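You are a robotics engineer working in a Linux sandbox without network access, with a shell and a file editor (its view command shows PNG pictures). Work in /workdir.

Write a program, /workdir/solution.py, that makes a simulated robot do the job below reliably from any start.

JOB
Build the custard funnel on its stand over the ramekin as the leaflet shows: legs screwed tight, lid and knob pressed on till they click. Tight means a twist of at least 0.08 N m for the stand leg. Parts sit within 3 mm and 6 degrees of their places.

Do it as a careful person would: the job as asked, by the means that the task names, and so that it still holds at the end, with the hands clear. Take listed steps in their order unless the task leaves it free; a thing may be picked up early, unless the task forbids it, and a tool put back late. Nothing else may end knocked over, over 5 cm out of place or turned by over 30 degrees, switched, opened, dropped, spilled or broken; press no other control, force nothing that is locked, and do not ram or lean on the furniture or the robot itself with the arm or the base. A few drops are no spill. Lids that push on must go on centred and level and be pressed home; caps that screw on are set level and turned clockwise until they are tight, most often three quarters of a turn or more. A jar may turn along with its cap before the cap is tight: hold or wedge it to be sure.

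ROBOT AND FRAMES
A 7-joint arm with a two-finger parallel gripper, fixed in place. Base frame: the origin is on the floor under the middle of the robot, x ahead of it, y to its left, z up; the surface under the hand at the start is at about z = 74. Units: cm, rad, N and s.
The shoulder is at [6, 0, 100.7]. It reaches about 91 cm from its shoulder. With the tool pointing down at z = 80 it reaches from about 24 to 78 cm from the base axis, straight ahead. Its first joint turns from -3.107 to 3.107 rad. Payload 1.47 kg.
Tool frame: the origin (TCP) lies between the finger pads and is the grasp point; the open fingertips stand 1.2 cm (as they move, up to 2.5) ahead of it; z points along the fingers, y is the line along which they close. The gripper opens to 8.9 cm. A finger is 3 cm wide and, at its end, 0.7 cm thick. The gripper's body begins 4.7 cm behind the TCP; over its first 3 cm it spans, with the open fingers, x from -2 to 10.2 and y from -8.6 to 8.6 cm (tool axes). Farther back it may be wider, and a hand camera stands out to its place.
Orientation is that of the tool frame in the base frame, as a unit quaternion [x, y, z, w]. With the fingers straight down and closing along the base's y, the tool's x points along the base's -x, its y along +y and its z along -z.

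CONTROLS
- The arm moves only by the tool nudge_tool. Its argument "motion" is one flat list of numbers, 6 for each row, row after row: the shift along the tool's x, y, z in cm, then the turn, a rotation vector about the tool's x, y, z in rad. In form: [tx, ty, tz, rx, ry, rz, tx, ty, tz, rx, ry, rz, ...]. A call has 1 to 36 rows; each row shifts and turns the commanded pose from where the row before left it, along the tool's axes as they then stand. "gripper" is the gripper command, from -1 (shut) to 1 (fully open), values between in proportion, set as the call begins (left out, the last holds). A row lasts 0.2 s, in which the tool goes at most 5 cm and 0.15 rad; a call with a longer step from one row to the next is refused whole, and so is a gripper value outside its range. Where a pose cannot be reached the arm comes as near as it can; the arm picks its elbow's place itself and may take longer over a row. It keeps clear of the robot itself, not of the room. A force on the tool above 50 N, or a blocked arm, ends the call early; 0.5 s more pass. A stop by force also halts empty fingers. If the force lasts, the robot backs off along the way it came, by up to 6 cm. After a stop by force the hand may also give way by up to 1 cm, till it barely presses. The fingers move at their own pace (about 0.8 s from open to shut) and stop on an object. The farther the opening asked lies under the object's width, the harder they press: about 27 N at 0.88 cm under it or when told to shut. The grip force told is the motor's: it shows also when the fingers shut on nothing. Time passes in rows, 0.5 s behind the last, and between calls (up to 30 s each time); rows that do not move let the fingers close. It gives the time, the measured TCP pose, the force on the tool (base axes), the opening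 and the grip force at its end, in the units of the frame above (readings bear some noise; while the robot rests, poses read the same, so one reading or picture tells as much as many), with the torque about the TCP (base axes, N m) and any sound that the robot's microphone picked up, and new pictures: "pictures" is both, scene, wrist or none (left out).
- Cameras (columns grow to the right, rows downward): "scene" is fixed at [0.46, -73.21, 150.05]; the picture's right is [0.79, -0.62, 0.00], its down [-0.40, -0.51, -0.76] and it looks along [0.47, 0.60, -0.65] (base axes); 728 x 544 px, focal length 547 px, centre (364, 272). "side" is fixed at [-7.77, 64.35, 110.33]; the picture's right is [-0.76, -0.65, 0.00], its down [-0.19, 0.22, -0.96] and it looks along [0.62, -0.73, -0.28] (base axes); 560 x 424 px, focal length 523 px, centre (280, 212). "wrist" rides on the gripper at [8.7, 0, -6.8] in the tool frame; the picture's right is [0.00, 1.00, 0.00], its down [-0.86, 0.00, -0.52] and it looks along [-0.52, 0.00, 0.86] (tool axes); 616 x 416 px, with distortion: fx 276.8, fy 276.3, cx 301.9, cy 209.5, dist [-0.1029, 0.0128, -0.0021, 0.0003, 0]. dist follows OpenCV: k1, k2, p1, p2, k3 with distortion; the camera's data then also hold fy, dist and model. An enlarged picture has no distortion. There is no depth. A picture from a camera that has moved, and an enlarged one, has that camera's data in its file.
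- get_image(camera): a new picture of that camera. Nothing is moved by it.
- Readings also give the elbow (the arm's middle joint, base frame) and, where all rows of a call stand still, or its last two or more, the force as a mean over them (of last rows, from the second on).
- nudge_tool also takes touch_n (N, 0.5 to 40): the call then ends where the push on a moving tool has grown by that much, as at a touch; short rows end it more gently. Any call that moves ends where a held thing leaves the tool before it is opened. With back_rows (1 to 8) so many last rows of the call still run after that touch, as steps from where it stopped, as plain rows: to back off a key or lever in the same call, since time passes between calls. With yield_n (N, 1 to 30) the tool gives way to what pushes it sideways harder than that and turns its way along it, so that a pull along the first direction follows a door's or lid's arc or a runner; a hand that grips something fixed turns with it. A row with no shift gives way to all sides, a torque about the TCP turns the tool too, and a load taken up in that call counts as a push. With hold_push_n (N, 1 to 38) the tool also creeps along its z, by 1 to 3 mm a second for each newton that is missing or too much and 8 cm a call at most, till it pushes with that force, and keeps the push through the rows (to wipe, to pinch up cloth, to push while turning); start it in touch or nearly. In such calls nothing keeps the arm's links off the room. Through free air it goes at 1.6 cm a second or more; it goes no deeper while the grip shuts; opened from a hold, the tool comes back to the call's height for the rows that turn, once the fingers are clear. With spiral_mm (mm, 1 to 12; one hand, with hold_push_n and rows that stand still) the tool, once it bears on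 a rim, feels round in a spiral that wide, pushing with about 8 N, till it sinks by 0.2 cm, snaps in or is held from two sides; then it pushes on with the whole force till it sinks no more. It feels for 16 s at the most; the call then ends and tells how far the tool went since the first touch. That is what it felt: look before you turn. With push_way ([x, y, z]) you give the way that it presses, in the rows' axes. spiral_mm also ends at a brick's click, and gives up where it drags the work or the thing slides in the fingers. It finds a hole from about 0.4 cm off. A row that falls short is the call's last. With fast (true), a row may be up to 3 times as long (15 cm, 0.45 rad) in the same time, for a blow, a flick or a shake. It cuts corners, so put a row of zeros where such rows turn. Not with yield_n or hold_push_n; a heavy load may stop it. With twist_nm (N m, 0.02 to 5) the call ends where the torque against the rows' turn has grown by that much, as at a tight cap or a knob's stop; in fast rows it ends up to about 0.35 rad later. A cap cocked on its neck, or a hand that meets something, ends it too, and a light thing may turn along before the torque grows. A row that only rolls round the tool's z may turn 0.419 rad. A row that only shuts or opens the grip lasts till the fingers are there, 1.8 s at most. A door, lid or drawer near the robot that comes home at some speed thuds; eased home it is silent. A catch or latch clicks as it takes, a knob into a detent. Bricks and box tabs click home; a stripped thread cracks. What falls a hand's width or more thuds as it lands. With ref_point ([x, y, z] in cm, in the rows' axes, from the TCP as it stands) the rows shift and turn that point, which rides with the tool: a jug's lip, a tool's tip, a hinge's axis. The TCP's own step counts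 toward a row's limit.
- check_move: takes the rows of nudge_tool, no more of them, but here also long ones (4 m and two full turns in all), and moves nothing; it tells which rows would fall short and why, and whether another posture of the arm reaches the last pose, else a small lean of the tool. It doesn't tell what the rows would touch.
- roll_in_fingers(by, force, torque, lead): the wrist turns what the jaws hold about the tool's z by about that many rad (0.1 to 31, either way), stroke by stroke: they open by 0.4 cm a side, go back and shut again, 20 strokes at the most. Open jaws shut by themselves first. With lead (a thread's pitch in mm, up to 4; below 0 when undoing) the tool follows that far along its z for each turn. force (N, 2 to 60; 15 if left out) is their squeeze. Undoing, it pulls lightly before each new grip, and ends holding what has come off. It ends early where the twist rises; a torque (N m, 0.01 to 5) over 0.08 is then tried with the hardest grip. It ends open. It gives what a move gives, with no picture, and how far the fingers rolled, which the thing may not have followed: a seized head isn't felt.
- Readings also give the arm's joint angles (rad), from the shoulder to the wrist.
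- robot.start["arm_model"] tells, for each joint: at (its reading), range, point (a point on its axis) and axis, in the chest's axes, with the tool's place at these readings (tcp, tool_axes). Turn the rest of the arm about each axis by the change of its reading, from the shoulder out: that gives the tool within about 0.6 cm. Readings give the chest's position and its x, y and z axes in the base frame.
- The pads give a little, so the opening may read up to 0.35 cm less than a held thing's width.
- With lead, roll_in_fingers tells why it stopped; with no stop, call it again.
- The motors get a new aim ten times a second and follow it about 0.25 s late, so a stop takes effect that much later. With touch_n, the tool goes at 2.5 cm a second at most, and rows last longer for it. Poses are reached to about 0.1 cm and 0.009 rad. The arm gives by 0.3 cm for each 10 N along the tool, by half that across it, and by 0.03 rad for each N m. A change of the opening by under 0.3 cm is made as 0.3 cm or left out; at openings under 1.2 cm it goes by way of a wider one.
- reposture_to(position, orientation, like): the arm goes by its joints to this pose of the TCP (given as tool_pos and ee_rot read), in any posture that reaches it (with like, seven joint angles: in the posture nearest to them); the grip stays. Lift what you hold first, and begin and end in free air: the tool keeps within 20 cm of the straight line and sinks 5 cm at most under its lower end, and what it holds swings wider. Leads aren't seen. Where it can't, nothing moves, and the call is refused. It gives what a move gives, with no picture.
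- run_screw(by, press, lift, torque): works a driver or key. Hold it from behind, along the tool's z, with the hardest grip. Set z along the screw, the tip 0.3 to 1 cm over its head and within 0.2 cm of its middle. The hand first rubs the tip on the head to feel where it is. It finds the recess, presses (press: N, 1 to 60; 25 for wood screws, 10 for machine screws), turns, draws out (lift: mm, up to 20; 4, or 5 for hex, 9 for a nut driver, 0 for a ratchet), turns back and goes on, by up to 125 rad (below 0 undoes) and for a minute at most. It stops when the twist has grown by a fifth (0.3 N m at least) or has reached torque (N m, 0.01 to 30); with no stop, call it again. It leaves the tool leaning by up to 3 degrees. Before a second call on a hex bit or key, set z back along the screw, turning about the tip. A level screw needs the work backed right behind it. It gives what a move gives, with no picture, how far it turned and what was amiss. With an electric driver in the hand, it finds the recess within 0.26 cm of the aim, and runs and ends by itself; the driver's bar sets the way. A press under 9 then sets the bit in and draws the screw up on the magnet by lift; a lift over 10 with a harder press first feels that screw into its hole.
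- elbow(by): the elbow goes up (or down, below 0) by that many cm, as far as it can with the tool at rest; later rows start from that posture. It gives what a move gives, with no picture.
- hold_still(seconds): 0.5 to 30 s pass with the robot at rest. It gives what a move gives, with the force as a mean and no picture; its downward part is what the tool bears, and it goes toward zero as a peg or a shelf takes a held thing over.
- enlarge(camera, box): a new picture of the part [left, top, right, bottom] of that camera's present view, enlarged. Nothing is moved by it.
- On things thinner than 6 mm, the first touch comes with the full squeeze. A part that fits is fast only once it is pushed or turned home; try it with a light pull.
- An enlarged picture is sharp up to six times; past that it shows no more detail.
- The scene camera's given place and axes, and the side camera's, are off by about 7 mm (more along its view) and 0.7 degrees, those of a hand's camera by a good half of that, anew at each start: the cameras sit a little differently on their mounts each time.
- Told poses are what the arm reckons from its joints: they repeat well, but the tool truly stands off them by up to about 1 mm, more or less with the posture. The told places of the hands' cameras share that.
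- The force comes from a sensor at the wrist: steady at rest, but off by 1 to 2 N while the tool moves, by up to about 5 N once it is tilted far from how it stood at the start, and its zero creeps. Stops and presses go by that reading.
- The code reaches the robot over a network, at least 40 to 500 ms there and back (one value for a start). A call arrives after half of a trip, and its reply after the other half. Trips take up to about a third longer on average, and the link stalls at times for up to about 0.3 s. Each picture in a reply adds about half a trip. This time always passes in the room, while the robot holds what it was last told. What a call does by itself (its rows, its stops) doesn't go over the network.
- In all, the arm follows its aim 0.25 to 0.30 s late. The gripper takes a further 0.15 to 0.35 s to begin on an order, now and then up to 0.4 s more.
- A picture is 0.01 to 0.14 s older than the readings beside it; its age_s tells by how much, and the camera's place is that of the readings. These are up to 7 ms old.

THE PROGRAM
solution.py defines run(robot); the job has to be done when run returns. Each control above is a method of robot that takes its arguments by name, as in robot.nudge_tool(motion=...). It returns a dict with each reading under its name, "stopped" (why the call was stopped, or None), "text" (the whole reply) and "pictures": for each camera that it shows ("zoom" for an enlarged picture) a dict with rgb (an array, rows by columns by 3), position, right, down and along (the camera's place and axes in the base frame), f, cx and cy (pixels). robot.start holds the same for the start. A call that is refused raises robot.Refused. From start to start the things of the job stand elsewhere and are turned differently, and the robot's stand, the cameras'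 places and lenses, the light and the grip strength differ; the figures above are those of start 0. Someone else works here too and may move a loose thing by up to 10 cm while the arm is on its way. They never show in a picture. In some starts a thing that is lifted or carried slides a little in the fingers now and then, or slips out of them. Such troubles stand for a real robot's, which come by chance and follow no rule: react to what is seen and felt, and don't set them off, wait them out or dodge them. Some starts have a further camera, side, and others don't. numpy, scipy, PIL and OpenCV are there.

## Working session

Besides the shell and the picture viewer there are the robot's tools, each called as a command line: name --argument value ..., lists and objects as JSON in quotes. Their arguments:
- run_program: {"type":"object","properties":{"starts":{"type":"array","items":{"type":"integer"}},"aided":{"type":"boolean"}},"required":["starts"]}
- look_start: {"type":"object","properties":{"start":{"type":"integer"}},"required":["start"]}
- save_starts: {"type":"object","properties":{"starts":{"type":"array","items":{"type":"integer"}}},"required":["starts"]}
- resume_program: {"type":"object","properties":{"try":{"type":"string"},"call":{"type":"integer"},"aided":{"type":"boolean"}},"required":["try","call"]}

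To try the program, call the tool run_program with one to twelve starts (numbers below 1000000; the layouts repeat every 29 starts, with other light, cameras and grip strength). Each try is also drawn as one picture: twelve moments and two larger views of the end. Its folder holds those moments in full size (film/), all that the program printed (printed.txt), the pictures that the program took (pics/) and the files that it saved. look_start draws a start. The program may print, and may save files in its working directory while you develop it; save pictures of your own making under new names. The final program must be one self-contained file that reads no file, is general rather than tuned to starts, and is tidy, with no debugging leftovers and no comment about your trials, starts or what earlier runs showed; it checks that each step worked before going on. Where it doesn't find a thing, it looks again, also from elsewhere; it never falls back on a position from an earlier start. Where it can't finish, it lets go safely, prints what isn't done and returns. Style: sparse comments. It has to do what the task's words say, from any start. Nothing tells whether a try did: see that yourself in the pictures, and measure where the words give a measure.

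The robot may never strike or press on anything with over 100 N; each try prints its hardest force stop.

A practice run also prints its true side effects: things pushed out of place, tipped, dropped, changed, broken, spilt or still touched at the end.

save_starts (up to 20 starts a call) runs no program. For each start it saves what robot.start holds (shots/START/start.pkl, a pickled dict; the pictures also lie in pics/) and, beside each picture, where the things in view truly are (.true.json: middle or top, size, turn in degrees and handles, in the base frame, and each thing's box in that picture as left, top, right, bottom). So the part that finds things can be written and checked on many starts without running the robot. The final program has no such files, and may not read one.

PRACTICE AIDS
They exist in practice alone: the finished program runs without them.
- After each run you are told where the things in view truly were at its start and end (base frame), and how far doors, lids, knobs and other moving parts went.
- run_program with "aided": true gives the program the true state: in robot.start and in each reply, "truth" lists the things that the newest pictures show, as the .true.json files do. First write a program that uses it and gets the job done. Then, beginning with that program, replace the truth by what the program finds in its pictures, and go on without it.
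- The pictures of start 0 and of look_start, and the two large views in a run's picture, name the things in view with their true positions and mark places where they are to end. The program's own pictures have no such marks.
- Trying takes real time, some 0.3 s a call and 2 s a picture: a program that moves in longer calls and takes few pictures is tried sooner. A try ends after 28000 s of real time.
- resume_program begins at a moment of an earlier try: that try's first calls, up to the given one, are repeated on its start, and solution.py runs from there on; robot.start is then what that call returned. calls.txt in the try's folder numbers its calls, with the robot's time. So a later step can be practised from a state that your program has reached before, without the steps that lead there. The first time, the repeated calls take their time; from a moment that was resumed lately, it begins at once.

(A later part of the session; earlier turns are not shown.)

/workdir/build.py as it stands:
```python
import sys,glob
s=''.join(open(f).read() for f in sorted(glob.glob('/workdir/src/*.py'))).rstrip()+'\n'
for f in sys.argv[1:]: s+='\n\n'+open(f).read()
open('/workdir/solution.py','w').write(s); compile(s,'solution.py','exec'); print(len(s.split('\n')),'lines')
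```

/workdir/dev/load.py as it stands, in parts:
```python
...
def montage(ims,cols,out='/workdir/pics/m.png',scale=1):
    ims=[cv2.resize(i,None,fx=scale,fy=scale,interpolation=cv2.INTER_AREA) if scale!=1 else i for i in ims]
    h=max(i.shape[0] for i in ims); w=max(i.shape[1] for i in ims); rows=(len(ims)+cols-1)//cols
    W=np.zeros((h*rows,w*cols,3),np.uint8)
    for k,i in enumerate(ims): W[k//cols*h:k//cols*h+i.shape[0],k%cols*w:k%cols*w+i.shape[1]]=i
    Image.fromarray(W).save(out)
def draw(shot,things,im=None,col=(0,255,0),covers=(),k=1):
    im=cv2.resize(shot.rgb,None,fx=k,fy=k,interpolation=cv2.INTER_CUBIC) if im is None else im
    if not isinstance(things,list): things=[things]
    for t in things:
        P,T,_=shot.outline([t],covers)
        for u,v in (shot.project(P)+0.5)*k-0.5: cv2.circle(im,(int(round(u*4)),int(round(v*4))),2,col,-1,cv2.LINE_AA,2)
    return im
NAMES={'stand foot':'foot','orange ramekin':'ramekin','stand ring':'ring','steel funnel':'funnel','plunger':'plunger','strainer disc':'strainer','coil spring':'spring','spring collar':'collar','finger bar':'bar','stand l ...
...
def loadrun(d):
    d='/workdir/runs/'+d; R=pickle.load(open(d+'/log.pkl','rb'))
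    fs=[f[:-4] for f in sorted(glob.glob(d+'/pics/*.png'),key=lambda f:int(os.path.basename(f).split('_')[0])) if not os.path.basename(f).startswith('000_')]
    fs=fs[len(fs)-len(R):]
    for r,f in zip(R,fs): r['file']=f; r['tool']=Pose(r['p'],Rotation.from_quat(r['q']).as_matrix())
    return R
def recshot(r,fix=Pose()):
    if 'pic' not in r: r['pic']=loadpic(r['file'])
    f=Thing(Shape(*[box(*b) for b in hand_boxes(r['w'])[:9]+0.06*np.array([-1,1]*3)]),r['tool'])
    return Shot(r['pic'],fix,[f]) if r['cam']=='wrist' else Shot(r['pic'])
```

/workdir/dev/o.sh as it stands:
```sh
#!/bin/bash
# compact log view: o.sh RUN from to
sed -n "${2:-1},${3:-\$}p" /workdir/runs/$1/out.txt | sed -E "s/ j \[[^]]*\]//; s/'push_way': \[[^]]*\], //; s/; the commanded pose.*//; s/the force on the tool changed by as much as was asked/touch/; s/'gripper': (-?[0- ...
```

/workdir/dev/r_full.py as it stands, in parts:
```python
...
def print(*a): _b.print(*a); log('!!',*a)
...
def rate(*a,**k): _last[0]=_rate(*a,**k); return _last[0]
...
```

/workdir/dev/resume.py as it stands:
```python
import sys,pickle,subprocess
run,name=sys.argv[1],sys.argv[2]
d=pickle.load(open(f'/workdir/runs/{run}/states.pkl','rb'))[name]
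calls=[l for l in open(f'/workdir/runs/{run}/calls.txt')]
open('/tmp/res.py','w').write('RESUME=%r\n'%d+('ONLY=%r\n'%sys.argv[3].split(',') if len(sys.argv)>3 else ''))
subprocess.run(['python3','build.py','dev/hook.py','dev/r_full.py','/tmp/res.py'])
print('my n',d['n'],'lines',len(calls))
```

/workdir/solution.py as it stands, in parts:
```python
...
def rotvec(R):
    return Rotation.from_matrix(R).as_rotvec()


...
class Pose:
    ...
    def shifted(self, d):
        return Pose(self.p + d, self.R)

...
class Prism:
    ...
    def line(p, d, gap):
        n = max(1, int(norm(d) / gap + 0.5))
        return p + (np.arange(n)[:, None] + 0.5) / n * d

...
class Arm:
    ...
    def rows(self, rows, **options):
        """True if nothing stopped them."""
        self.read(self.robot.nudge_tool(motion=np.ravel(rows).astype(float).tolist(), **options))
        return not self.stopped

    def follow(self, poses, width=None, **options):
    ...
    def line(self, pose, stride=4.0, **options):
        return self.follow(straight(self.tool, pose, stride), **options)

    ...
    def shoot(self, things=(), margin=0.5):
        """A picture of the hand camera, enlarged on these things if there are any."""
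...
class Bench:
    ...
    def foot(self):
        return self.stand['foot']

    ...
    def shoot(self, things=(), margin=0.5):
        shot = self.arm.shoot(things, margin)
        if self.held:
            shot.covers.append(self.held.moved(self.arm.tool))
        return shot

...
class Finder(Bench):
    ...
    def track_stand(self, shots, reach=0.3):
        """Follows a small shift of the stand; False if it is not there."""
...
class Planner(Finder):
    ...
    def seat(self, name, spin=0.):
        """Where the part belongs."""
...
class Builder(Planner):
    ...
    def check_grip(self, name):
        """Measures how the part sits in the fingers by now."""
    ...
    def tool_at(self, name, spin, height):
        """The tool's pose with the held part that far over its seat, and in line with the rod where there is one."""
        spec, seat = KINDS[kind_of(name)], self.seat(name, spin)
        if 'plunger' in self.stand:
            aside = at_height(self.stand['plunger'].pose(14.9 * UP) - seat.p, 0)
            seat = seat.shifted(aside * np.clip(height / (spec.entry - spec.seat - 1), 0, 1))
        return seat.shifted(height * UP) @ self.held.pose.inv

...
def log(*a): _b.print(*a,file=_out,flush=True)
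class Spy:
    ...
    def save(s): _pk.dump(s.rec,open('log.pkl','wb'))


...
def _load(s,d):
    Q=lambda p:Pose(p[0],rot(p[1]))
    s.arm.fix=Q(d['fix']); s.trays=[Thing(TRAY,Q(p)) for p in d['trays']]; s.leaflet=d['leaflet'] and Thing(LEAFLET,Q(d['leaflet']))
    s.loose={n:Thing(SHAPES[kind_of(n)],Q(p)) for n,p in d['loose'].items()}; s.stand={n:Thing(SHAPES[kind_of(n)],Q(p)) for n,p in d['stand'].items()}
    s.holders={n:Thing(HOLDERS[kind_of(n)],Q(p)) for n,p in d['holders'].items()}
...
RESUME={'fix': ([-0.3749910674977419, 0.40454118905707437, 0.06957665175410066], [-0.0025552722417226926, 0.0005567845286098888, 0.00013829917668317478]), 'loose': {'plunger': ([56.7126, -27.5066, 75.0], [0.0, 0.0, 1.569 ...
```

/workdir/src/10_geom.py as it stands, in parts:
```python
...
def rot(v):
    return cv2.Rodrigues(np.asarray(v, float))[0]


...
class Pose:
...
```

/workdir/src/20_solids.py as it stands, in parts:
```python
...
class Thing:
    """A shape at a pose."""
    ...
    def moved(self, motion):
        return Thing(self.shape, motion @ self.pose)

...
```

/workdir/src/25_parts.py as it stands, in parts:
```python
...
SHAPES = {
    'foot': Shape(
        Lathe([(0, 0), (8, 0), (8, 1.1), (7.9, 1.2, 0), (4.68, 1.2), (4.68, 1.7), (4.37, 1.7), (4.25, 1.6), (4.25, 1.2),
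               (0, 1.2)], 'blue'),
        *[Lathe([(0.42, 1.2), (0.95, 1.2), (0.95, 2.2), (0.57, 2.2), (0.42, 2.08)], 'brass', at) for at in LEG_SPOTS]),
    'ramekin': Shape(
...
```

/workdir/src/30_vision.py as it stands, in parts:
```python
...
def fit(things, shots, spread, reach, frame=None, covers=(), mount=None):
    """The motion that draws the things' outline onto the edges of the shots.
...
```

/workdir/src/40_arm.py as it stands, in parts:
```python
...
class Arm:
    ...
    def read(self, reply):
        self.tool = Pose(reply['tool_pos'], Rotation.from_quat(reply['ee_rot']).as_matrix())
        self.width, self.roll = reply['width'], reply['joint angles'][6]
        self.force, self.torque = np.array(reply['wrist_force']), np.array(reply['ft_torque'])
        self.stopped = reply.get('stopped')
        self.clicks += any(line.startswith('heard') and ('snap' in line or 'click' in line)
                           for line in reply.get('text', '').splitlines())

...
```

```bash
cd /workdir; dev/o.sh 015_start0 | grep -n "== mount" ; dev/o.sh 015_start0 | awk '/== mount leg 3/,/== mount ring/' | grep -A4 "lower\|stopped in" | cut -c1-150 | head -24;  dev/o.sh 015_start0 | awk '/== mount ring/,/== mount plunger/' | grep -v "g1.0\|cpu 0.0" | cut -c1-150
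```

```text
1:== mount leg 1 call 45
73:== mount leg 2 call 103
139:== mount leg 3 call 155
206:== mount ring call 208
239:== mount funnel call 229
296:== mount plunger call 268
331:== mount strainer call 291
411:== mount spring call 343
 #172 t390.8 n22 {'touch_n': 3} [45.37 -16.38 89.59] F [-0.5 0.3 0.4] Mz -0.01 w 1.39 ["stopped in row 13: touch
 > lower leg 3 cpu 0.0
 #173 t398.2 n34 {'hold_push_n': 4, 'twist_nm': 0.08} [45.27 -16.55 89.47] F [0.4 0.3 3.9] Mz 0.01 w 1.39 
 #174 t399.1 n1 [45.26 -16.54 89.48] F [2.6 -1. -0.1] Mz 0.0 w 1.39 
 #175 t400.9 n18 {'touch_n': 4} [45.19 -16.56 89.5] F [0.5 -0.1 0.3] Mz -0.03 w 1.39 ["stopped in row 6: touch
 > start_thread 4.71238898038469 cpu 0.0
 #176 t402.4 n1 {g-0.28} [45.18 -16.56 89.49] F [-0.2 0.1 0.3] Mz -0.01 w 3.2 ['mean force: [-0.07, 0.03, 0.28]']
 #177 t403.2 n1 [45.32 -16.6 89.21] F [-0.5 0.4 -0.2] Mz -0.02 w 3.2 
 #178 t406.0 n11 [45.35 -16.55 89.18] F [-0.4 0. -0.2] Mz -0.01 w 3.2 
--
 #201 t475.3 n30 {'hold_push_n': 4, 'twist_nm': 0.05} [45.38 -16.41 89.17] F [-0.5 0.7 0.5] Mz -0.08 w 1.39 ['stopped in row 25: the torque grew by th
 #202 t476.5 n17 {'hold_push_n': 4, 'twist_nm': np.float64(0.07999999999999999)} [45.39 -16.4 89.17] F [-0.4 0.7 0.4] Mz -0.09 w 1.39 ['stopped in row
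 #203 t477.7 n1 {g-0.28} [45.39 -16.41 89.17] F [-0.2 0.5 0.2] Mz -0.01 w 3.2 ['mean force: [-0.34, 0.48, 0.15]']
 > screw leg 3 cpu 0.1
 #204 t478.7 n2 [45.35 -16.4 93.16] F [-0.3 0.6 -0.2] Mz -0.01 w 3.2 
 #205 t482.4 n15 {g1.0} [46.8 -8.08 98.29] F [-0.3 0.2 -0.2] Mz -0.01 w 8.87 
== mount ring call 208
 settle ring 0.59 [41.32 26.28 76.4] by [-0.01 -0.02 0.1] err [-0.05 0.03 0.1] tilt 0.5/0
 settle ring 0.59 [41.32 26.28 76.4] by [-0.01 -0.02 0.1] err [-0.05 0.03 0.1] tilt 0.5/0
 settle ring 0.10 [43.4 28.39 76.14] by [0.07 -0.16 -0.16] err [2.03 2.13 -0.16] tilt 2.2/0
 settle ring 0.59 [41.32 26.28 76.4] by [0. 0. 0.] err [-0.05 0.03 0.1] tilt 0.5/0
 > examine ring 0 cpu 1.2
 > choose_hold ring cost 0.82 lean 0.01 head 1.05 open 5.2 contact [0. 0. 1.69] cpu 0.7
 #213 t496.8 n17 {g0.16} [47.35 26.49 80.6] F [-0.4 0.4 0.4] Mz 0.0 w 5.17 
 settle ring 0.61 [41.26 26.29 76.39] by [-0.07 0. -0.01] err [-0.12 0.03 0.09] tilt 0.5/0
 #215 t499.6 n10 {'touch_n': 4} [47.32 26.58 78.18] F [-0.3 0.6 0.1] Mz 0.0 w 5.17 
 #216 t501.0 n1 {g-1.0} [47.31 26.57 78.16] F [-0.1 0.2 0.6] Mz 0.0 w 3.37 ['mean force: [-0.14, 0.51, 0.38]']
 #217 t501.9 n1 [47.31 26.56 78.44] F [-0.1 0.3 -1.] Mz -0.01 w 3.37 
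 #218 t505.5 n15 {'touch_n': 6} [47.33 26.57 83.38] F [-0.4 0.6 -1.1] Mz -0.01 w 3.37 
 > fetch ring cpu 2.0
 #219 t511.1 n24 [45.35 -16.03 94.67] F [-0.4 0.4 -1.1] Mz -0.01 w 3.37 
 > track_stand True 0.65 [47.66 -10.33 75.1] 8.9 err [-0.04 0.07 0.] tilt 0.0/0 cpu 0.1
 settle ring 0.56 [47.48 -10.25 92.9] by [-0.05 0.13 -0.05] err [-0.05 0.08 0.1] tilt 0.4/0
 > check_grip ring cpu 0.1
 > line_up ring 0 [0.72 4.19 0. 0.] cpu 0.3
 #222 t512.3 n1 [45.48 -16.05 93.74] F [0. 0.6 -1.] Mz -0.01 w 3.37 
 #223 t517.6 n28 {'touch_n': 3} [45.55 -16.08 91.71] F [-0.2 0.5 0.6] Mz 0.01 w 3.37 ["stopped in row 24: touch
 #224 t518.8 n1 {g0.16} [45.55 -16.08 91.71] F [-0.2 0.4 0.3] Mz 0.0 w 5.17 ['mean force: [-0.19, 0.5, 0.36]']
 #225 t519.9 n2 [45.49 -16.09 95.75] F [-0.2 0.5 -0.2] Mz -0.01 w 5.17 
 > track_stand 0.5 True 0.65 [47.66 -10.36 75.1] 8.8 err [-0.04 0.04 0.] tilt 0.0/0 cpu 0.1
 settle ring 0.58 [47.67 -10.37 89.91] by [0.01 -0.01 0.11] err [-0.07 0.06 0.11] tilt 0.6/0
 settle ring 0.58 [47.67 -10.37 89.91] by [-0.04 -0.06 -0.03] err [-0.07 0.06 0.11] tilt 0.6/0
 > inspect ring 0.11345763723139157 cpu 0.3
 > mount ring cpu 2.7
== mount funnel call 229
 settle funnel 0.54 [49.49 11.31 80.84] by [-0.02 -0.04 0.04] err [-0.11 0.01 0.04] tilt 0.5/0
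 settle funnel 0.54 [49.5 11.31 80.83] by [-0.02 -0.04 0.03] err [-0.1 0.01 0.03] tilt 0.5/0
 settle funnel 0.06 [46.94 13.56 78.52] by [-0.32 -0.04 0.09] err [-2.66 2.26 -2.28] tilt 60.2/0
 settle funnel 0.55 [49.5 11.31 80.83] by [0.01 0. -0.] err [-0.1 0.01 0.03] tilt 0.5/0
 > examine funnel 0 cpu 1.3
 > choose_hold funnel cost 0.72 lean 0.01 head 0.05 open 2.6 contact [0. 0. 1.54] cpu 2.9
 #234 t533.8 n6 {g-0.41} [50.46 7.05 90.47] F [-0.4 0.6 0.1] Mz 0.0 w 2.65 
 settle funnel 0.57 [49.52 11.37 80.83] by [0.01 0.06 -0.01] err [-0.08 0.07 0.03] tilt 0.5/0
 #236 t537.0 n12 {'touch_n': 4} [50.37 7.27 87.55] F [-0.4 0.3 0.1] Mz 0.0 w 2.65 
 #237 t538.5 n1 {g-1.0} [50.38 7.25 87.55] F [0.8 -0.5 0.2] Mz -0.01 w 0.54 ['mean force: [0.25, -0.06, 0.17]']
 #238 t539.3 n1 [50.36 7.27 87.84] F [-0.2 0.5 -1.7] Mz 0.0 w 0.54 
 #239 t542.9 n15 {'touch_n': 6} [50.48 7.3 92.68] F [-0.1 0.5 -2.1] Mz -0.01 w 0.54 
 > fetch funnel cpu 4.4
 #240 t547.4 n18 [44.38 -13.21 105.15] F [0. 0.1 -1.8] Mz 0.0 w 0.54 
 > track_stand True 0.51 [47.69 -10.37 89.91] -111.4 err [-0.04 0.07 0.11] tilt 0.6/0 cpu 0.1
 #242 t549.0 n4 [44.51 -13.06 98.] F [-0.2 0.1 -1.4] Mz -0.01 w 0.54 
 > track_stand True 0.58 [47.69 -10.36 89.91] -111.4 err [-0.05 0.07 0.11] tilt 0.6/0 cpu 0.1
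 settle funnel 0.46 [47.6 -10.13 91.26] by [-0.21 0.14 -0.08] err [-0.1 0.27 0.06] tilt 0.8/1
 > check_grip funnel cpu 0.1
 > line_up funnel 0 [0.56 0.39 0. 0.] cpu 0.4
 #245 t550.2 n1 [44.41 -13.15 96.87] F [-0.1 0.6 -1.4] Mz 0.0 w 0.54 
 #246 t554.8 n36 {'touch_n': 3} [44.48 -13.11 95.21] F [-0.5 0.7 -1.8] Mz 0.0 w 0.54 ["stopped in row 20: touch
!! funnel: it stuck 1.9 cm over its seat
 #247 t557.2 n9 [44.44 -13.13 104.23] F [-0.1 0.6 -2.1] Mz -0.01 w 0.54 
 #248 t559.6 n8 [43.74 -11.64 105.2] F [0. 0.2 -1.5] Mz -0.01 w 0.54 
 > track_stand True 0.53 [47.69 -10.43 89.91] -110.9 err [-0.04 0. 0.11] tilt 0.6/0 cpu 0.1
 #250 t561.2 n4 [43.57 -11.82 97.95] F [-0.1 0. -1.6] Mz 0.0 w 0.54 
 > track_stand True 0.56 [47.68 -10.42 89.91] -110.9 err [-0.05 0.02 0.11] tilt 0.6/0 cpu 0.1
 settle funnel 0.50 [47.6 -10.39 91.23] by [-0.01 0.03 0.] err [-0. 0.31 0.03] tilt 1.2/2
 > check_grip funnel cpu 0.1
 > line_up funnel 1 [0.57 0. 0. 0.] cpu 0.4
 #253 t562.4 n1 [43.69 -11.78 96.85] F [-0.4 0.2 -1.3] Mz -0.01 w 0.54 
 #254 t567.0 n36 {'touch_n': 3} [43.75 -11.67 95.22] F [0.1 0.1 -1.5] Mz -0.01 w 0.54 ["stopped in row 20: touch
!! funnel: it stuck 1.9 cm over its seat
 #255 t569.4 n9 [43.72 -11.79 104.22] F [0.1 0.3 -2.] Mz -0.01 w 0.54 
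 #256 t573.6 n17 [48.99 -14.38 105.2] F [-0.2 0.3 -1.8] Mz 0.0 w 0.54 
 > track_stand True 0.56 [47.68 -10.37 89.91] -111.1 err [-0.05 0.06 0.11] tilt 0.6/0 cpu 0.1
 #258 t575.3 n4 [48.96 -14.45 97.96] F [-0.2 0.2 -1.6] Mz -0.01 w 0.54 
 > track_stand True 0.60 [47.65 -10.35 89.91] -111.1 err [-0.08 0.08 0.11] tilt 0.6/0 cpu 0.1
 settle funnel 0.50 [47.74 -10.23 91.25] by [0.07 0.21 0.05] err [-0.16 0.07 -0.05] tilt 1.7/3
 > check_grip funnel cpu 0.1
 > line_up funnel 2 [0.59 1.57 0. 0.] cpu 0.4
 #261 t576.8 n1 [49.05 -14.4 97.03] F [0. 0.4 -1.8] Mz -0.01 w 0.54 
 #262 t583.8 n36 {'touch_n': 3} [49.03 -14.54 93.41] F [0. 0.2 -1.7] Mz -0.01 w 0.54 ["stopped in row 32: touch
 #263 t585.0 n1 {g-0.41} [49.04 -14.54 93.42] F [0. 0.1 -0.1] Mz -0.01 w 2.58 ['mean force: [-0.02, 0.17, -0.39]']
 #264 t586.1 n2 [49.04 -14.52 97.45] F [0. 0.5 0.1] Mz 0.0 w 2.58 
 > track_stand 0.5 True 0.52 [47.68 -10.38 89.91] -110.9 err [-0.06 0.06 0.11] tilt 0.6/0 cpu 0.1
 settle funnel 0.55 [47.69 -10.49 86.62] by [0.01 -0.12 0.02] err [-0.01 0.01 0.02] tilt 0.4/0
 settle funnel 0.55 [47.69 -10.49 86.62] by [0.07 -0.09 -0.07] err [-0.01 0.01 0.02] tilt 0.4/0
 > inspect funnel 0.01613649329897271 cpu 0.4
 > mount funnel cpu 6.1
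== mount plunger call 268
```

```bash
cd /workdir && dev/o.sh 015_start0 296 445 | grep  "settle\|track\|!!\|==\|stopped\|inspect" | grep -v " 0\.[01][0-9] \[" | cut -c1-150; python3 - <<'EOF'
exec(open('dev/load.py').read())
R=loadrun('015_start0'); print([(i,r['id'],r['tag']) for i,r in enumerate(R) if 'check' in r['tag'] or 'inspect spring' in r['tag']])
EOF
```

```text
== mount plunger call 268
 settle plunger 0.62 [56.8 -27.41 82.45] by [0.09 0.1 -0.] err [-0. 0.09 0.05] tilt 0.2/0
 settle plunger 0.62 [56.8 -27.41 82.44] by [0.09 0.1 -0.01] err [-0. 0.09 0.04] tilt 0.2/0
 settle plunger 0.61 [56.8 -27.41 82.44] by [0. -0. -0.] err [-0. 0.09 0.04] tilt 0.3/0
 settle plunger 0.67 [56.77 -27.42 82.44] by [-0.03 -0.01 0.] err [-0.03 0.08 0.04] tilt 0.3/0
 > track_stand True 0.57 [47.69 -10.41 89.91] -111.1 err [-0.05 0.02 0.11] tilt 0.6/0 cpu 0.1
 > track_stand True 0.59 [47.7 -10.39 89.91] -111.1 err [-0.03 0.04 0.11] tilt 0.6/0 cpu 0.1
 settle plunger 0.61 [47.82 -10.5 92.93] by [0.09 0.04 0.05] err [0.02 0.1 0.03] tilt 1.0/1
 #285 t622.5 n35 {'touch_n': 3} [47.73 -10.6 95.68] F [0. 0.8 0.] Mz -0.01 w 0.61 ["stopped in row 33: touch
 > track_stand 0.5 True 0.54 [47.66 -10.4 89.91] -111.1 err [-0.07 0.03 0.11] tilt 0.6/0 cpu 0.1
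 settle plunger 0.43 [47.7 -10.5 88.72] by [0.03 0.01 0.07] err [-0. 0.1 0.12] tilt 0.4/0
 settle plunger 0.43 [47.7 -10.5 88.72] by [-0.02 0.01 0.04] err [0. 0.1 0.12] tilt 0.4/0
 > inspect plunger 0.0707023205569044 cpu 0.3
== mount strainer call 291
 settle strainer 0.62 [30.59 -27.04 76.73] by [-0.11 -0.12 0.07] err [-0.01 0.06 0.13] tilt 0.2/0
 settle strainer 0.62 [30.59 -27.04 76.73] by [-0.11 -0.11 0.07] err [-0.01 0.06 0.13] tilt 0.2/0
 settle strainer 0.63 [30.59 -27.04 76.73] by [-0. 0. 0.] err [-0.01 0.06 0.13] tilt 0.2/0
 settle strainer 0.70 [30.6 -27.02 76.72] by [0.01 0.02 -0.01] err [-0. 0.08 0.12] tilt 0.2/0
 > track_stand True 0.56 [47.7 -10.38 89.91] -111.1 err [-0.03 0.05 0.11] tilt 0.6/0 cpu 0.1
 settle strainer 0.59 [47.69 -10.42 99.55] by [-0.06 0.11 -0.04] err [-0.01 0.08 0.05] tilt 0.4/0
 #306 t660.3 n36 {'touch_n': 3} [47.92 -10.59 96.44] F [-0.1 0.5 0.2] Mz -0.02 w 2.99 ["stopped in row 30: touch
!! strainer: it stuck 4.0 cm over its seat
 > track_stand True 0.57 [47.66 -10.43 89.91] -111.1 err [-0.07 0.01 0.11] tilt 0.6/0 cpu 0.1
 settle strainer 0.61 [47.74 -10.6 99.68] by [-0.03 -0.05 -0.] err [-0.06 0.1 0.08] tilt 0.4/0
 #312 t672.3 n36 {'touch_n': 3} [47.81 -10.58 96.42] F [0. 0.6 -0.5] Mz -0.02 w 2.99 ["stopped in row 30: touch
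!! strainer: it stuck 4.0 cm over its seat
 > track_stand True 0.61 [47.67 -10.39 89.91] -111.1 err [-0.06 0.04 0.11] tilt 0.6/0 cpu 0.1
 settle strainer 0.63 [47.8 -10.46 99.62] by [0.01 0.08 -0.01] err [-0.1 0.14 0.02] tilt 1.1/1
 #318 t685.2 n36 {'touch_n': 3} [47.85 -10.62 96.41] F [-0.1 0.9 0.2] Mz -0.01 w 2.99 ["stopped in row 30: touch
!! strainer: it stuck 4.0 cm over its seat
 > track_stand True 0.56 [47.65 -10.38 89.91] -110.9 err [-0.09 0.05 0.11] tilt 0.6/0 cpu 0.1
 settle strainer 0.65 [47.77 -10.39 99.66] by [-0.01 0.03 0.03] err [-0.13 0.01 0.06] tilt 0.5/0
 #324 t697.9 n36 {'touch_n': 3} [47.94 -10.51 96.44] F [-0.3 0.1 0.4] Mz -0.01 w 2.99 ["stopped in row 30: touch
!! strainer: it stuck 4.1 cm over its seat
 > track_stand True 0.52 [47.66 -10.36 89.91] -110.9 err [-0.07 0.07 0.11] tilt 0.6/0 cpu 0.1
 settle strainer 0.65 [47.81 -10.51 99.61] by [-0.02 0.04 -0.09] err [-0.09 0.09 0.01] tilt 0.2/0
 #330 t709.1 n36 {'touch_n': 3} [47.94 -10.57 96.45] F [-0.4 0.4 0.4] Mz -0.01 w 2.99 ["stopped in row 30: touch
!! strainer: it stuck 4.0 cm over its seat
 > track_stand True 0.54 [47.65 -10.4 89.91] -110.9 err [-0.08 0.03 0.11] tilt 0.6/0 cpu 0.1
 settle strainer 0.66 [47.79 -10.58 99.72] by [0.02 -0.03 0.01] err [-0.11 0.02 0.02] tilt 0.3/0
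 #337 t725.0 n17 {'touch_n': 3} [47.82 -10.5 92.48] F [-0.6 0.9 -0.4] Mz 0.0 w 2.99 ["stopped in row 15: touch
 > track_stand 0.5 True 0.56 [47.68 -10.39 89.91] -111.0 err [-0.05 0.04 0.11] tilt 0.6/0 cpu 0.1
 settle plunger 0.39 [47.74 -10.5 88.72] by [0.03 -0.01 -0.] err [-0.06 0.1 0.12] tilt 0.6/1
 settle strainer 0.46 [47.7 -10.49 90.1] by [0.02 0.01 0.14] err [-0.1 0.01 0.1] tilt 0.7/0
 settle strainer 0.46 [47.7 -10.49 90.1] by [0.09 -0. 0.12] err [-0.1 0.01 0.1] tilt 0.7/0
 > inspect strainer 0.13793797465085333 cpu 0.5
== mount spring call 343
 settle spring 0.36 [51.9 -48.73 76.4] by [0.1 0.17 -0.08] err [-0. 0.07 -0.1] tilt 2.0/0
 settle spring 0.39 [51.95 -48.7 76.45] by [-0.09 -0.05 -0.03] err [0.05 0.1 -0.05] tilt 0.6/0
 settle spring 0.39 [51.94 -48.71 76.44] by [-0.01 -0. -0.01] err [0.04 0.09 -0.06] tilt 0.9/0
 settle spring 0.38 [51.95 -48.73 76.44] by [0. -0.02 -0.] err [0.05 0.07 -0.06] tilt 0.9/0
 > track_stand True 0.58 [47.69 -10.39 89.91] -111.1 err [-0.05 0.05 0.11] tilt 0.6/0 cpu 0.1
 settle spring 0.36 [47.89 -10.38 99.5] by [0. 0.09 0.02] err [-0.01 0.02 0.] tilt 0.7/1
 > track_stand 0.5 True 0.55 [47.7 -10.37 89.91] -111.0 err [-0.04 0.06 0.11] tilt 0.6/0 cpu 0.1
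 settle plunger 0.35 [47.67 -10.58 88.72] by [-0.09 -0.1 -0.] err [-0.03 0.02 0.12] tilt 1.0/1
 > inspect spring None cpu 0.3
!! spring: it is not in its place
[(6, '060_zoom', 'check_grip leg 1'), (14, '118_zoom', 'check_grip leg 2'), (22, '170_zoom', 'check_grip leg 3'), (29, '221_zoom', 'check_grip ring'), (37, '244_zoom', 'check_grip funnel'), (40, '252_zoom', 'check_grip funnel'), (43, '260_zoom', 'check_grip funnel'), (51, '283_zoom', 'check_grip plunger'), (58, '304_zoom', 'check_grip strainer'), (60, '310_zoom', 'check_grip strainer'), (62, '316_zoom', 'check_grip strainer'), (64, '322_zoom', 'check_grip strainer'), (66, '328_zoom', 'check_grip strainer'), (68, '334_zoom', 'check_grip strainer'), (75, '356_zoom', 'check_grip spring'), (76, '363_zoom', 'inspect spring'), (77, '365_zoom', 'inspect spring')]
```

```bash
cd /workdir && dev/o.sh 015_start0 345 400 | grep  " #\|settle" | cut -c1-110 | head -22; python3 - <<'EOF'
exec(open('dev/load.py').read())
R=loadrun('015_start0'); S=pickle.load(open('runs/015_start0/states.pkl','rb'))['spring']
Q=lambda p:Pose(p[0],rot(p[1])); fix=Q(S['fix'])
ims=[]
for i,k in ((37,'funnel'),(58,'strainer'),(75,'spring'),(76,None)):
    r=R[i]; sh=recshot(r,fix)
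    if k:
        t=[t for t in r['truth'] if NAMES.get(t['name'])==k][0]; th=Thing(SHAPES[k],Pose(np.array(t['centre'])-SHAPES[k].middle+[-.06,.06,.08]))
        th=th.moved(fit([th],[sh],[0.1,0.1,0.1,0.03,0.03,0.5],0.25)); print(k,th.middle,t['centre'],rate([th],[sh]))
        ims.append(draw(sh,th))
    else: ims.append(sh.rgb)
montage(ims,2)
EOF
```

```text
 #301 t648.3 n15 {'touch_n': 6} [30.61 -27.01 84.26] F [-0.1 0.3 -0.8] Mz -0.02 w 3.03 
 #302 t652.5 n17 [47.76 -10.52 101.99] F [-0.1 0.1 -0.8] Mz -0.01 w 2.99 
 settle strainer 0.59 [47.69 -10.42 99.55] by [-0.06 0.11 -0.04] err [-0.01 0.08 0.05] tilt 0.4/0
 #305 t653.7 n1 [47.86 -10.61 101.04] F [0. 0.5 -0.5] Mz -0.02 w 2.99 
 #306 t660.3 n36 {'touch_n': 3} [47.92 -10.59 96.44] F [-0.1 0.5 0.2] Mz -0.02 w 2.99 ["stopped in row 30: tou
 #307 t662.8 n9 [47.8 -10.56 105.47] F [-0.2 0.8 -0.9] Mz -0.03 w 2.99 
 #308 t664.6 n5 [47.8 -10.68 102.12] F [0. 0.8 -0.5] Mz -0.01 w 2.99 
 settle strainer 0.61 [47.74 -10.6 99.68] by [-0.03 -0.05 -0.] err [-0.06 0.1 0.08] tilt 0.4/0
 #311 t665.8 n1 [47.81 -10.7 101.11] F [-0.3 0.6 -0.7] Mz -0.02 w 2.99 
 #312 t672.3 n36 {'touch_n': 3} [47.81 -10.58 96.42] F [0. 0.6 -0.5] Mz -0.02 w 2.99 ["stopped in row 30: touc
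 #313 t674.8 n9 [47.8 -10.55 105.46] F [0.1 0.7 -1.] Mz -0.02 w 2.99 
 #314 t677.4 n9 [47.9 -10.57 102.08] F [-0.2 0.4 -0.5] Mz -0.02 w 2.99 
 settle strainer 0.63 [47.8 -10.46 99.62] by [0.01 0.08 -0.01] err [-0.1 0.14 0.02] tilt 1.1/1
 #317 t678.5 n1 [47.91 -10.61 101.08] F [-0.2 0.8 -0.5] Mz -0.02 w 2.99 
 #318 t685.2 n36 {'touch_n': 3} [47.85 -10.62 96.41] F [-0.1 0.9 0.2] Mz -0.01 w 2.99 ["stopped in row 30: tou
 #319 t687.6 n9 [47.86 -10.7 105.43] F [-0.5 0.4 -1.] Mz -0.02 w 2.99 
 #320 t690.2 n9 [47.95 -10.38 102.09] F [0.1 0.5 -0.4] Mz -0.02 w 2.99 
 settle strainer 0.65 [47.77 -10.39 99.66] by [-0.01 0.03 0.03] err [-0.13 0.01 0.06] tilt 0.5/0
 #323 t691.4 n1 [47.88 -10.59 101.15] F [0. 0.4 -0.3] Mz -0.01 w 2.99 
 #324 t697.9 n36 {'touch_n': 3} [47.94 -10.51 96.44] F [-0.3 0.1 0.4] Mz -0.01 w 2.99 ["stopped in row 30: tou
 #325 t700.4 n9 [47.85 -10.52 105.47] F [0.1 0.7 -1.2] Mz -0.02 w 2.99 
 #326 t701.3 n1 [48.01 -10.55 102.13] F [-0.3 0.5 -0.1] Mz -0.01 w 2.99 
funnel [ 47.659 -10.255  91.23 ] [47.7, -10.4, 91.2] 0.47147702480568615
strainer [ 47.685 -10.415  99.53 ] [47.7, -10.5, 99.5] 0.6186365607010528
spring [ 47.84  -10.374  99.563] [47.9, -10.4, 99.5] 0.3500117633296133
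```

View /workdir/pics/m.png

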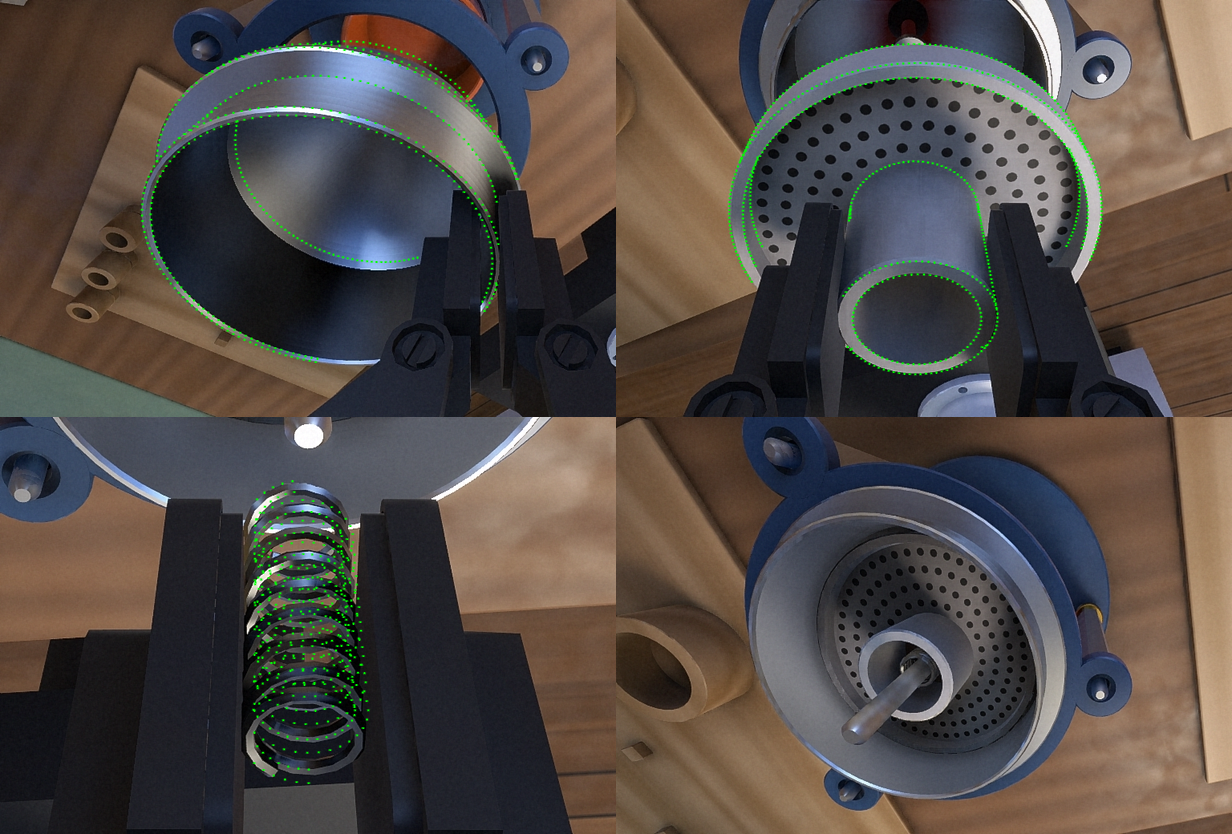

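```bash
cd /workdir && sed -n '300,306p' runs/015_start0/calls.txt; cat > dev/x1.py <<'EOF'
def run(robot):
    global _spy
    _spy=Spy(robot,0); b=Builder(_spy); _load(b,RESUME); arm=b.arm; name='strainer'
    try:
        del b.loose[name]; b.contact=np.array([0,0,1.4]); b.held=Thing(SHAPES[name],Pose([47.69,-10.42,99.55-1.76])).moved(arm.tool.inv)
        b.check_grip(name); spin=b.held.moved(arm.tool).pose.yaw-b.foot.pose.yaw
        E=[]
        for k in range(10):
            g=b.tool_at(name,spin,9+0.3*(k%2)); arm.line(g); E.append(np.r_[arm.tool.p-g.p,rotvec(arm.tool.R@g.R.T)*10])
        log('noise',np.array(E))
        p=arm.tool; arm.rows(np.zeros((3,6)),hold_push_n=2); log('creep',arm.tool.p-p.p)
        for off in ([.25,0,0],[0,.25,0],[-.2,-.2,0],[0.1,-0.4,0]):
            arm.line(b.tool_at(name,spin,6)); arm.line(b.tool_at(name,spin,4.6).shifted(off))
            f0,t0=arm.force,arm.torque
            arm.follow([b.tool_at(name,spin,h).shifted(off) for h in np.arange(4.5,3,-0.1)],touch_n=3)
            log('off',off,b.held.moved(arm.tool).pose.p-b.seat(name).p)
            arm.rows([np.r_[-0.15*arm.tool.R[2],0,0,0],*np.zeros((2,6))]); F,T=arm.force-f0,arm.torque-t0
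            log('F',F,'T',T,'r',100*np.array([-T[1],T[0]])/F[2])
            arm.rows(np.zeros((3,6)),hold_push_n=5,spiral_mm=5,push_way=(-arm.tool.R[2]).tolist())
            log('after',b.held.moved(arm.tool).pose.p-b.seat(name).p)
            arm.line(b.tool_at(name,spin,9.7),1.0); b.track_stand([b.shoot([b.stand['ring']],1)]); b.check_grip(name)
    except Exception: log(_tb.format_exc())
    _spy.save()
EOF
python3 dev/resume.py 015_start0 strainer; cat dev/x1.py >> solution.py
```

```text
300 644.6 s nudge_tool
301 648.3 s nudge_tool
302 652.5 s nudge_tool
303 652.6 s enlarge
304 652.8 s enlarge
305 653.7 s nudge_tool
306 660.3 s nudge_tool
1555 lines
my n 291 lines 714
```

resume_program --try "015_start0" --call 302 --aided true

```text
start 0: the program ran to its end; ended at 650 s after 1 calls; force stops 0; side effects: none; picture: runs/016_start0/film.png
truly, at the start (base frame, cm): stand foot middle [47.8, -10.4, 75.1], turned -81.0 degrees; orange ramekin middle [36.6, 9.4, 77.3], turned 161.0 degrees; stand ring middle [42.3, 26.3, 76.3], turned -87.0 degrees; steel funnel middle [49.6, 11.3, 80.8], turned -87.0 degrees; plunger middle [56.8, -27.5, 82.4], turned -90.0 degrees; strainer disc middle [30.6, -27.1, 76.6], turned 51.0 degrees; coil spring middle [51.9, -48.8, 76.5], turned 110.0 degrees; spring collar middle [56.8, -40.5, 76.1], turned -90.0 degrees; finger bar middle [48.3, -38.5, 76.2], turned -90.0 degrees; stand leg middle [56.1, 31.9, 82.7], turned -87.0 degrees; stand leg middle [56.4, 25.9, 82.7], turned -87.0 degrees; stand leg middle [56.7, 19.9, 82.7], turned -87.0 degrees; funnel lid middle [44.3, -53.8, 76.1], turned 7.0 degrees; plunger knob middle [41.1, -35.0, 76.4], turned -78.0 degrees; funnel stand board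 middle [45.2, 19.9, 76.7], turned -87.0 degrees
truly, at the end (base frame, cm): stand foot middle [47.7, -10.4, 75.1], turned -81.0 degrees; orange ramekin middle [47.7, -10.4, 77.6], turned 104.0 degrees; stand ring middle [47.4, -11.3, 89.8], turned 159.0 degrees; steel funnel middle [47.7, -10.4, 86.6], turned -85.0 degrees; plunger middle [56.8, -27.5, 82.4], turned -90.0 degrees; strainer disc middle [30.6, -27.1, 76.6], turned 51.0 degrees; coil spring middle [51.9, -48.8, 76.5], turned 110.0 degrees; spring collar middle [56.8, -40.5, 76.1], turned -90.0 degrees; finger bar middle [48.3, -38.5, 76.2], turned -90.0 degrees; stand leg middle [45.4, -16.5, 83.1], turned -20.0 degrees; stand leg middle [43.5, -5.3, 83.1], turned 47.0 degrees; stand leg middle [54.2, -9.3, 83.1], turned 38.0 degrees; funnel lid middle [44.3, -53.8, 76.1], turned 7.0 degrees; plunger knob middle [41.1, -35.0, 76.4], turned -78.0 degrees; funnel leaflet middle [76.5, -15.4, 87.3], turned -97.0 degrees; funnel valve board middle [45.3, -38.5, 75.6], turned -90.0 degrees
```

```bash
cd /workdir; cat runs/016_start0/out.txt | tail -8; sed -n '42,47p;262,304p' runs/016_start0/calls.txt | paste - - - - ; cat runs/016_start0/printed.txt; ls runs/016_start0
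```

```text
    ~~~~~~~~~~~~^^^^^^
  File "solution.py", line 1519, in g
    try: r=f(s,*a,**k)
           ~^^^^^^^^^^
  File "solution.py", line 1262, in check_grip
    raise Trouble('it slipped out of the fingers')
<run_path>.Trouble: it slipped out of the fingers

42 89.4 s enlarge	43 91.1 s nudge_tool	44 91.2 s enlarge	45 91.3 s get_image
46 94.7 s nudge_tool	47 94.8 s enlarge	262 579.9 s nudge_tool	263 581.2 s nudge_tool
264 582.2 s nudge_tool	265 584.3 s nudge_tool	266 584.4 s enlarge	267 586.3 s nudge_tool
268 586.4 s enlarge	269 589.1 s nudge_tool	270 589.1 s enlarge	271 591.3 s nudge_tool
272 591.4 s enlarge	273 594.4 s nudge_tool	274 594.5 s enlarge	275 598.4 s nudge_tool
276 600.0 s nudge_tool	277 601.0 s nudge_tool	278 604.6 s nudge_tool	279 608.5 s nudge_tool
280 608.6 s enlarge	281 610.8 s nudge_tool	282 610.9 s enlarge	283 611.1 s enlarge
284 612.0 s nudge_tool	285 619.6 s nudge_tool	286 621.1 s nudge_tool	287 622.1 s nudge_tool
288 623.8 s nudge_tool	289 624.0 s enlarge	290 626.2 s nudge_tool	291 626.2 s enlarge
292 630.2 s nudge_tool	293 630.3 s enlarge	294 632.2 s nudge_tool	295 632.3 s enlarge
296 636.5 s nudge_tool	297 636.6 s enlarge	298 639.8 s nudge_tool	299 641.4 s nudge_tool
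300 642.2 s nudge_tool	301 645.8 s nudge_tool	302 650.1 s nudge_tool	303 650.2 s get_image
calls.txt
film
film.png
log.pkl
out.txt
pics
printed.txt
solution.py
```

View /workdir/runs/016_start0/film.png

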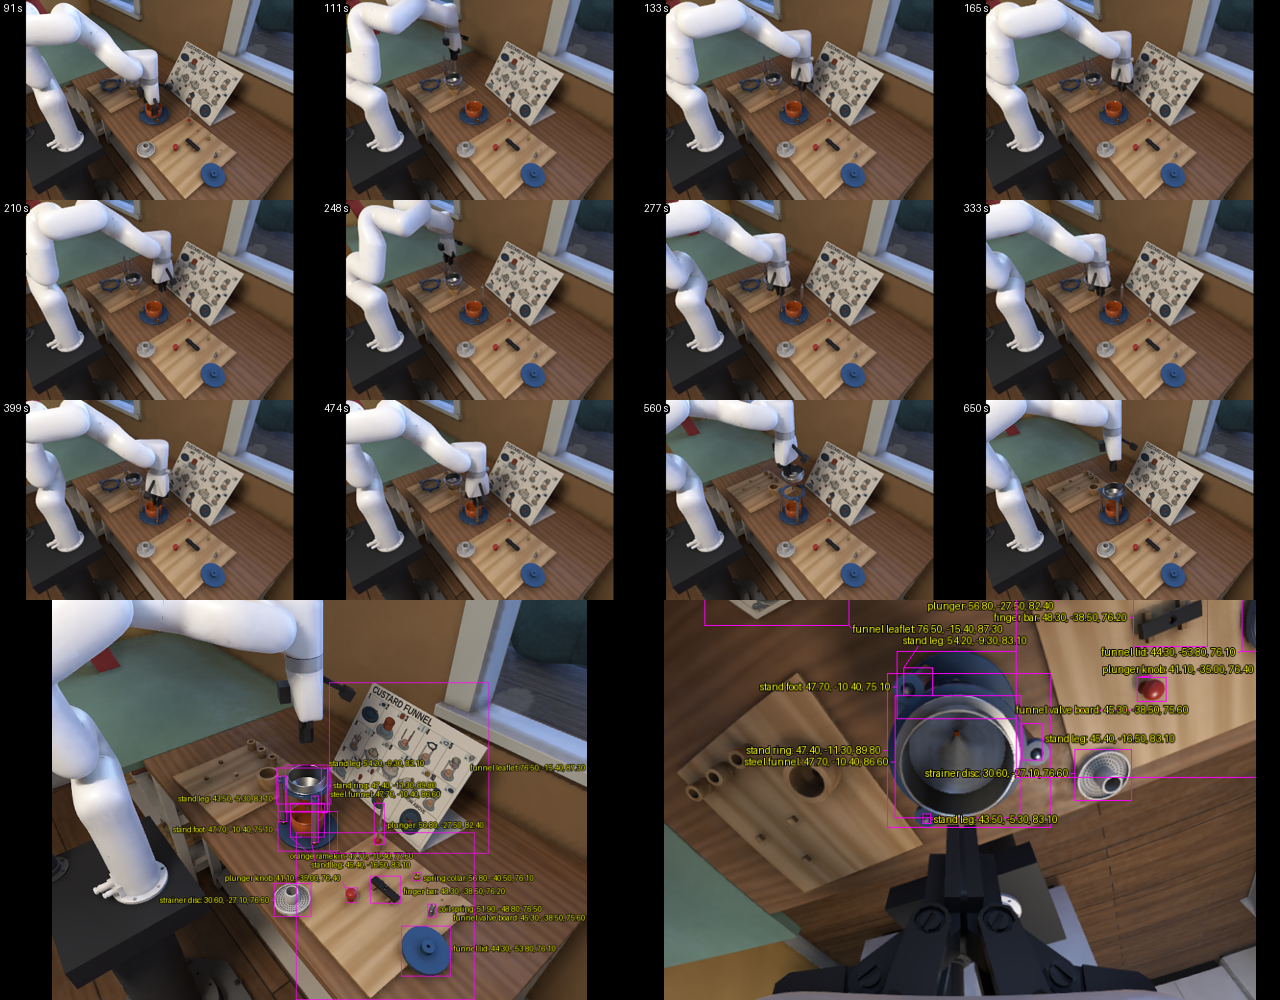

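```bash
cd /workdir && python3 - <<'EOF'
exec(open('dev/load.py').read())
R=loadrun('015_start0'); S=pickle.load(open('runs/015_start0/states.pkl','rb'))['spring']
Q=lambda p:Pose(p[0],rot(p[1])); fix=Q(S['fix'])
print([(i,r['tag']) for i,r in enumerate(R) if 28<i<48])
ims=[]
for idx,c in (((32,33),[49.5,11.31,80.83]),((44,45),[47.69,-10.49,86.62])):
    shs=[recshot(R[i],fix) for i in idx]; th=Thing(SHAPES['funnel'],Pose(np.array(c)-SHAPES['funnel'].middle))
    cov=[Thing(SHAPES['ring'],Q(S['stand']['ring']))] if idx[0]>40 else []
    th=th.moved(fit([th],shs,[0.1,0.1,0.1,0.03,0.03,0],0.2,covers=cov)); print(th.middle,th.pose.tilt)
    ims+=[draw(s,th,covers=cov) for s in shs]
montage(ims,2)
EOF
cat dev/prof.py | cut -c1-200
```

```text
[(29, 'check_grip ring'), (30, 'inspect ring'), (31, 'inspect ring'), (32, 'examine funnel'), (33, 'examine funnel'), (34, 'fetch funnel'), (35, 'line_up funnel'), (36, 'line_up funnel'), (37, 'check_grip funnel'), (38, 'line_up funnel'), (39, 'line_up funnel'), (40, 'check_grip funnel'), (41, 'line_up funnel'), (42, 'line_up funnel'), (43, 'check_grip funnel'), (44, 'inspect funnel'), (45, 'inspect funnel'), (46, 'examine plunger'), (47, 'examine plunger')]
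[49.5   11.316 80.834] 0.007973480078944854
[ 47.698 -10.493  86.613] 0.004568780514729592
exec(open('dev/load.py').read())
L=pickle.load(open('runs/011_start0/log.pkl','rb'))
L10=pickle.load(open('runs/010_start0/log.pkl','rb'))
T={}
for l in L:
    for t in l['truth']:
        if t['name'] in NAMES: T.setdefault(NAMES[t['name']],t)
T['leg']=[t for t in L[0]['truth'] if t['name']=='stand leg'][1]
B={
'foot':(lambda R,h,c,so,si,sh,bo,bc,bh,bd,LR: Shape(Lathe([(0,0),(R,0),(R,h-c,0),(R-c,h),(so,h),(so,sh),(si,sh),(si,h),(0,h)],'blue'),*[Lathe([(bh,h),(bo,h),(bo,2.2),(bc,2.2),(bh,2.2-bd)],'brass',at) 
   dict(R=8,h=1.2,c=0.1,so=4.7,si=4.3,sh=1.6,bo=.95,bc=.56,bh=.4,bd=.15,LR=6.62),range(6)),
'ramekin':(lambda r0,r1,z1,r2,rt,ri,rb,zb: Shape(Lathe([(0,0),(r0,0),(r1,z1,0),(r2,z1+.15,0),(r2,4.7,0),(rt,4.8,0),(ri,4.8),(rb,zb),(0,zb)],'orange')),dict(r0=3.9,r1=4.2,z1=4.2,r2=4.3,rt=4.2,ri=3.95,r
'ring':(lambda ri,rc,d,ro,lo,lh,lc,LR: Shape(Lathe([(ri,0),(ro,0),(ro,.8),(rc,.8),(ri,.8-d)],'blue'),*[Lathe([(lh,0),(lo,0),(lo,.8),(lc,.8),(lh,.6)],'blue',at) for at in LR*radial(THIRDS)]),dict(ri=4.
'funnel':(lambda r0,r1,z1,zf,tf,rf,ro,ri,zi: Shape(Lathe([(0.3,0),(r0,0),(r1,z1),(r1,zf-tf),(rf,zf-tf),(rf,zf),(ro,zf),(ro,11.2),(ri,11.2),(ri,zi)],'steel')),dict(r0=.6,r1=4.4,z1=6.5,zf=9.4,tf=.2,rf=5
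'leg':(lambda a,zs,rp,zc,rt: Shape(Prism(HEXAGON*a/.7,3,zs,'steel'),Lathe([(0,zs),(rp,zs),(rp,zc,0),(rt,15.4),(0,15.4)],'steel')),dict(a=.7,zs=14,rp=.3,zc=15.1,rt=.15),(12,13)),
'plunger':(lambda rv,z1,z2,z3,zf,tf,rf,rr,zc,rt: Shape(Lathe([(0,z1),(rv,z1,0),(rv,z2,0),(rr,z3),(0,z3)],'red'),Lathe([(0,z3),(rr,z3),(rr,zf-tf),(rf,zf-tf),(rf,zf),(rr,zf),(rr,zc,0),(rt,14.9),(0,14.9)
'strainer':(lambda R,h,ri,zb,to,ti: Shape(Lathe([(ti,0),(R,0),(R,h),(ri,h),(ri,zb),(to,zb),(to,3.5),(ti,3.5)],'white')),dict(R=4.1,h=.9,ri=3.85,zb=.2,to=1.5,ti=1.2),(17,18)),
'knob':(lambda r0,z0,z1,r2,z2,r3: Shape(Lathe([(0,0),(r0,0),(r0,z0),(1.35,z1,0),(r2,z2,0),(r3,3,0),(0,3)],'red')),dict(r0=.95,z0=1.3,z1=2,r2=1.25,z2=2.6,r3=.8),(19,20)),
'bar':(lambda a,b,rc,rh: Shape(box(-a,a,-b,b,0,1,'black'),Lathe([(rh,1.0),(rc,1.0),(rc,1.01),(rh,1.01)],'black')),dict(a=3.8,b=.9,rc=.5,rh=.35),(21,22)),
'collar':(lambda R,c,rc,rh,d: Shape(Lathe([(rh,0),(R,0),(R,.8-c,0),(R-c,.8),(rc,.8),(rh,.8-d)],'brass')),dict(R=.9,c=.05,rc=.49,rh=.35,d=.14),(23,24)),
'lid':(lambda R,z0,h,hr,rh: Shape(Lathe([(rh,z0),(R,z0),(R,h),(hr,h),(hr,2.4),(rh,2.4)],'blue')),dict(R=4.85,z0=0,h=1.0,hr=1.3,rh=.35),(27,28)),
}
def sc(shape,pose,shots,wd):
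    o=[]
    for s in shots:
        P,Tn,_=outline_in(s,shape,pose)
        off=np.arange(-12,13)*wd/4
        e=s.edge_along(s.project(pose(P)),s.across(pose(P),Tn@pose.R.T),off)
        o.append((e*np.exp(-.5*(off/wd)**2)).max(1).mean())
    return np.mean(o)
try: fix=pickle.load(open('dev/fixA.pkl','rb')); fix=Pose(*fix)
except: fix=Pose([-0.267,0.43,0.099],rot(np.radians([-0.05,-0.137,-0.061])))
ims=[]
for name in sys.argv[1:]:
    make,par,idx=B[name]; pose=tpose(T[name])
    for it,(wd,st) in enumerate(((4,.08),(3,.05),(2,.03),(1.5,.02),(1.2,.01),(1.2,.01))):
        shots=[Shot(L[i]['pic'],fix) for i in idx]; shape=make(**par)
        tl=.2 if name=='lid' else 0
        if name=='foot':
            pose,f2=fit(shape,pose,shots,[1,1,0.0,0,0,0.1],0.2,mount=[0.5]*3+[0.01]*3); fix=fix@f2; shots=[Shot(L[i]['pic'],fix) for i in idx]
            pickle.dump((fix.p,fix.R),open('dev/fixA.pkl','wb'))
        else: pose=fit(shape,pose,shots,[.3,.3,0.5 if tl else 0.03,tl,tl,0.1],0.5 if it==0 else .1)
        for k in par:
            vals=[par[k]+st*j for j in (0,-1,1,-2,2,-4,4)]
            par[k]=vals[int(np.argmax([sc(make(**{**par,k:v}),pose,shots,wd)-0.001*abs(v-par[k])/st for v in vals]))]
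    print(name,{k:round(v,2) for k,v in par.items()},pose.p,tpose(T[name]).p,np.degrees([pose.yaw,pose.tilt]),round(sc(make(**par),pose,shots,1.2),2))
    if name=='foot': print(fix.p,np.degrees(rotvec(fix.R)))
    ims+=[draw(s,make(**par),pose)[:,70:546] for s in shots[-2:]]
montage(ims,4,scale=.8)
```

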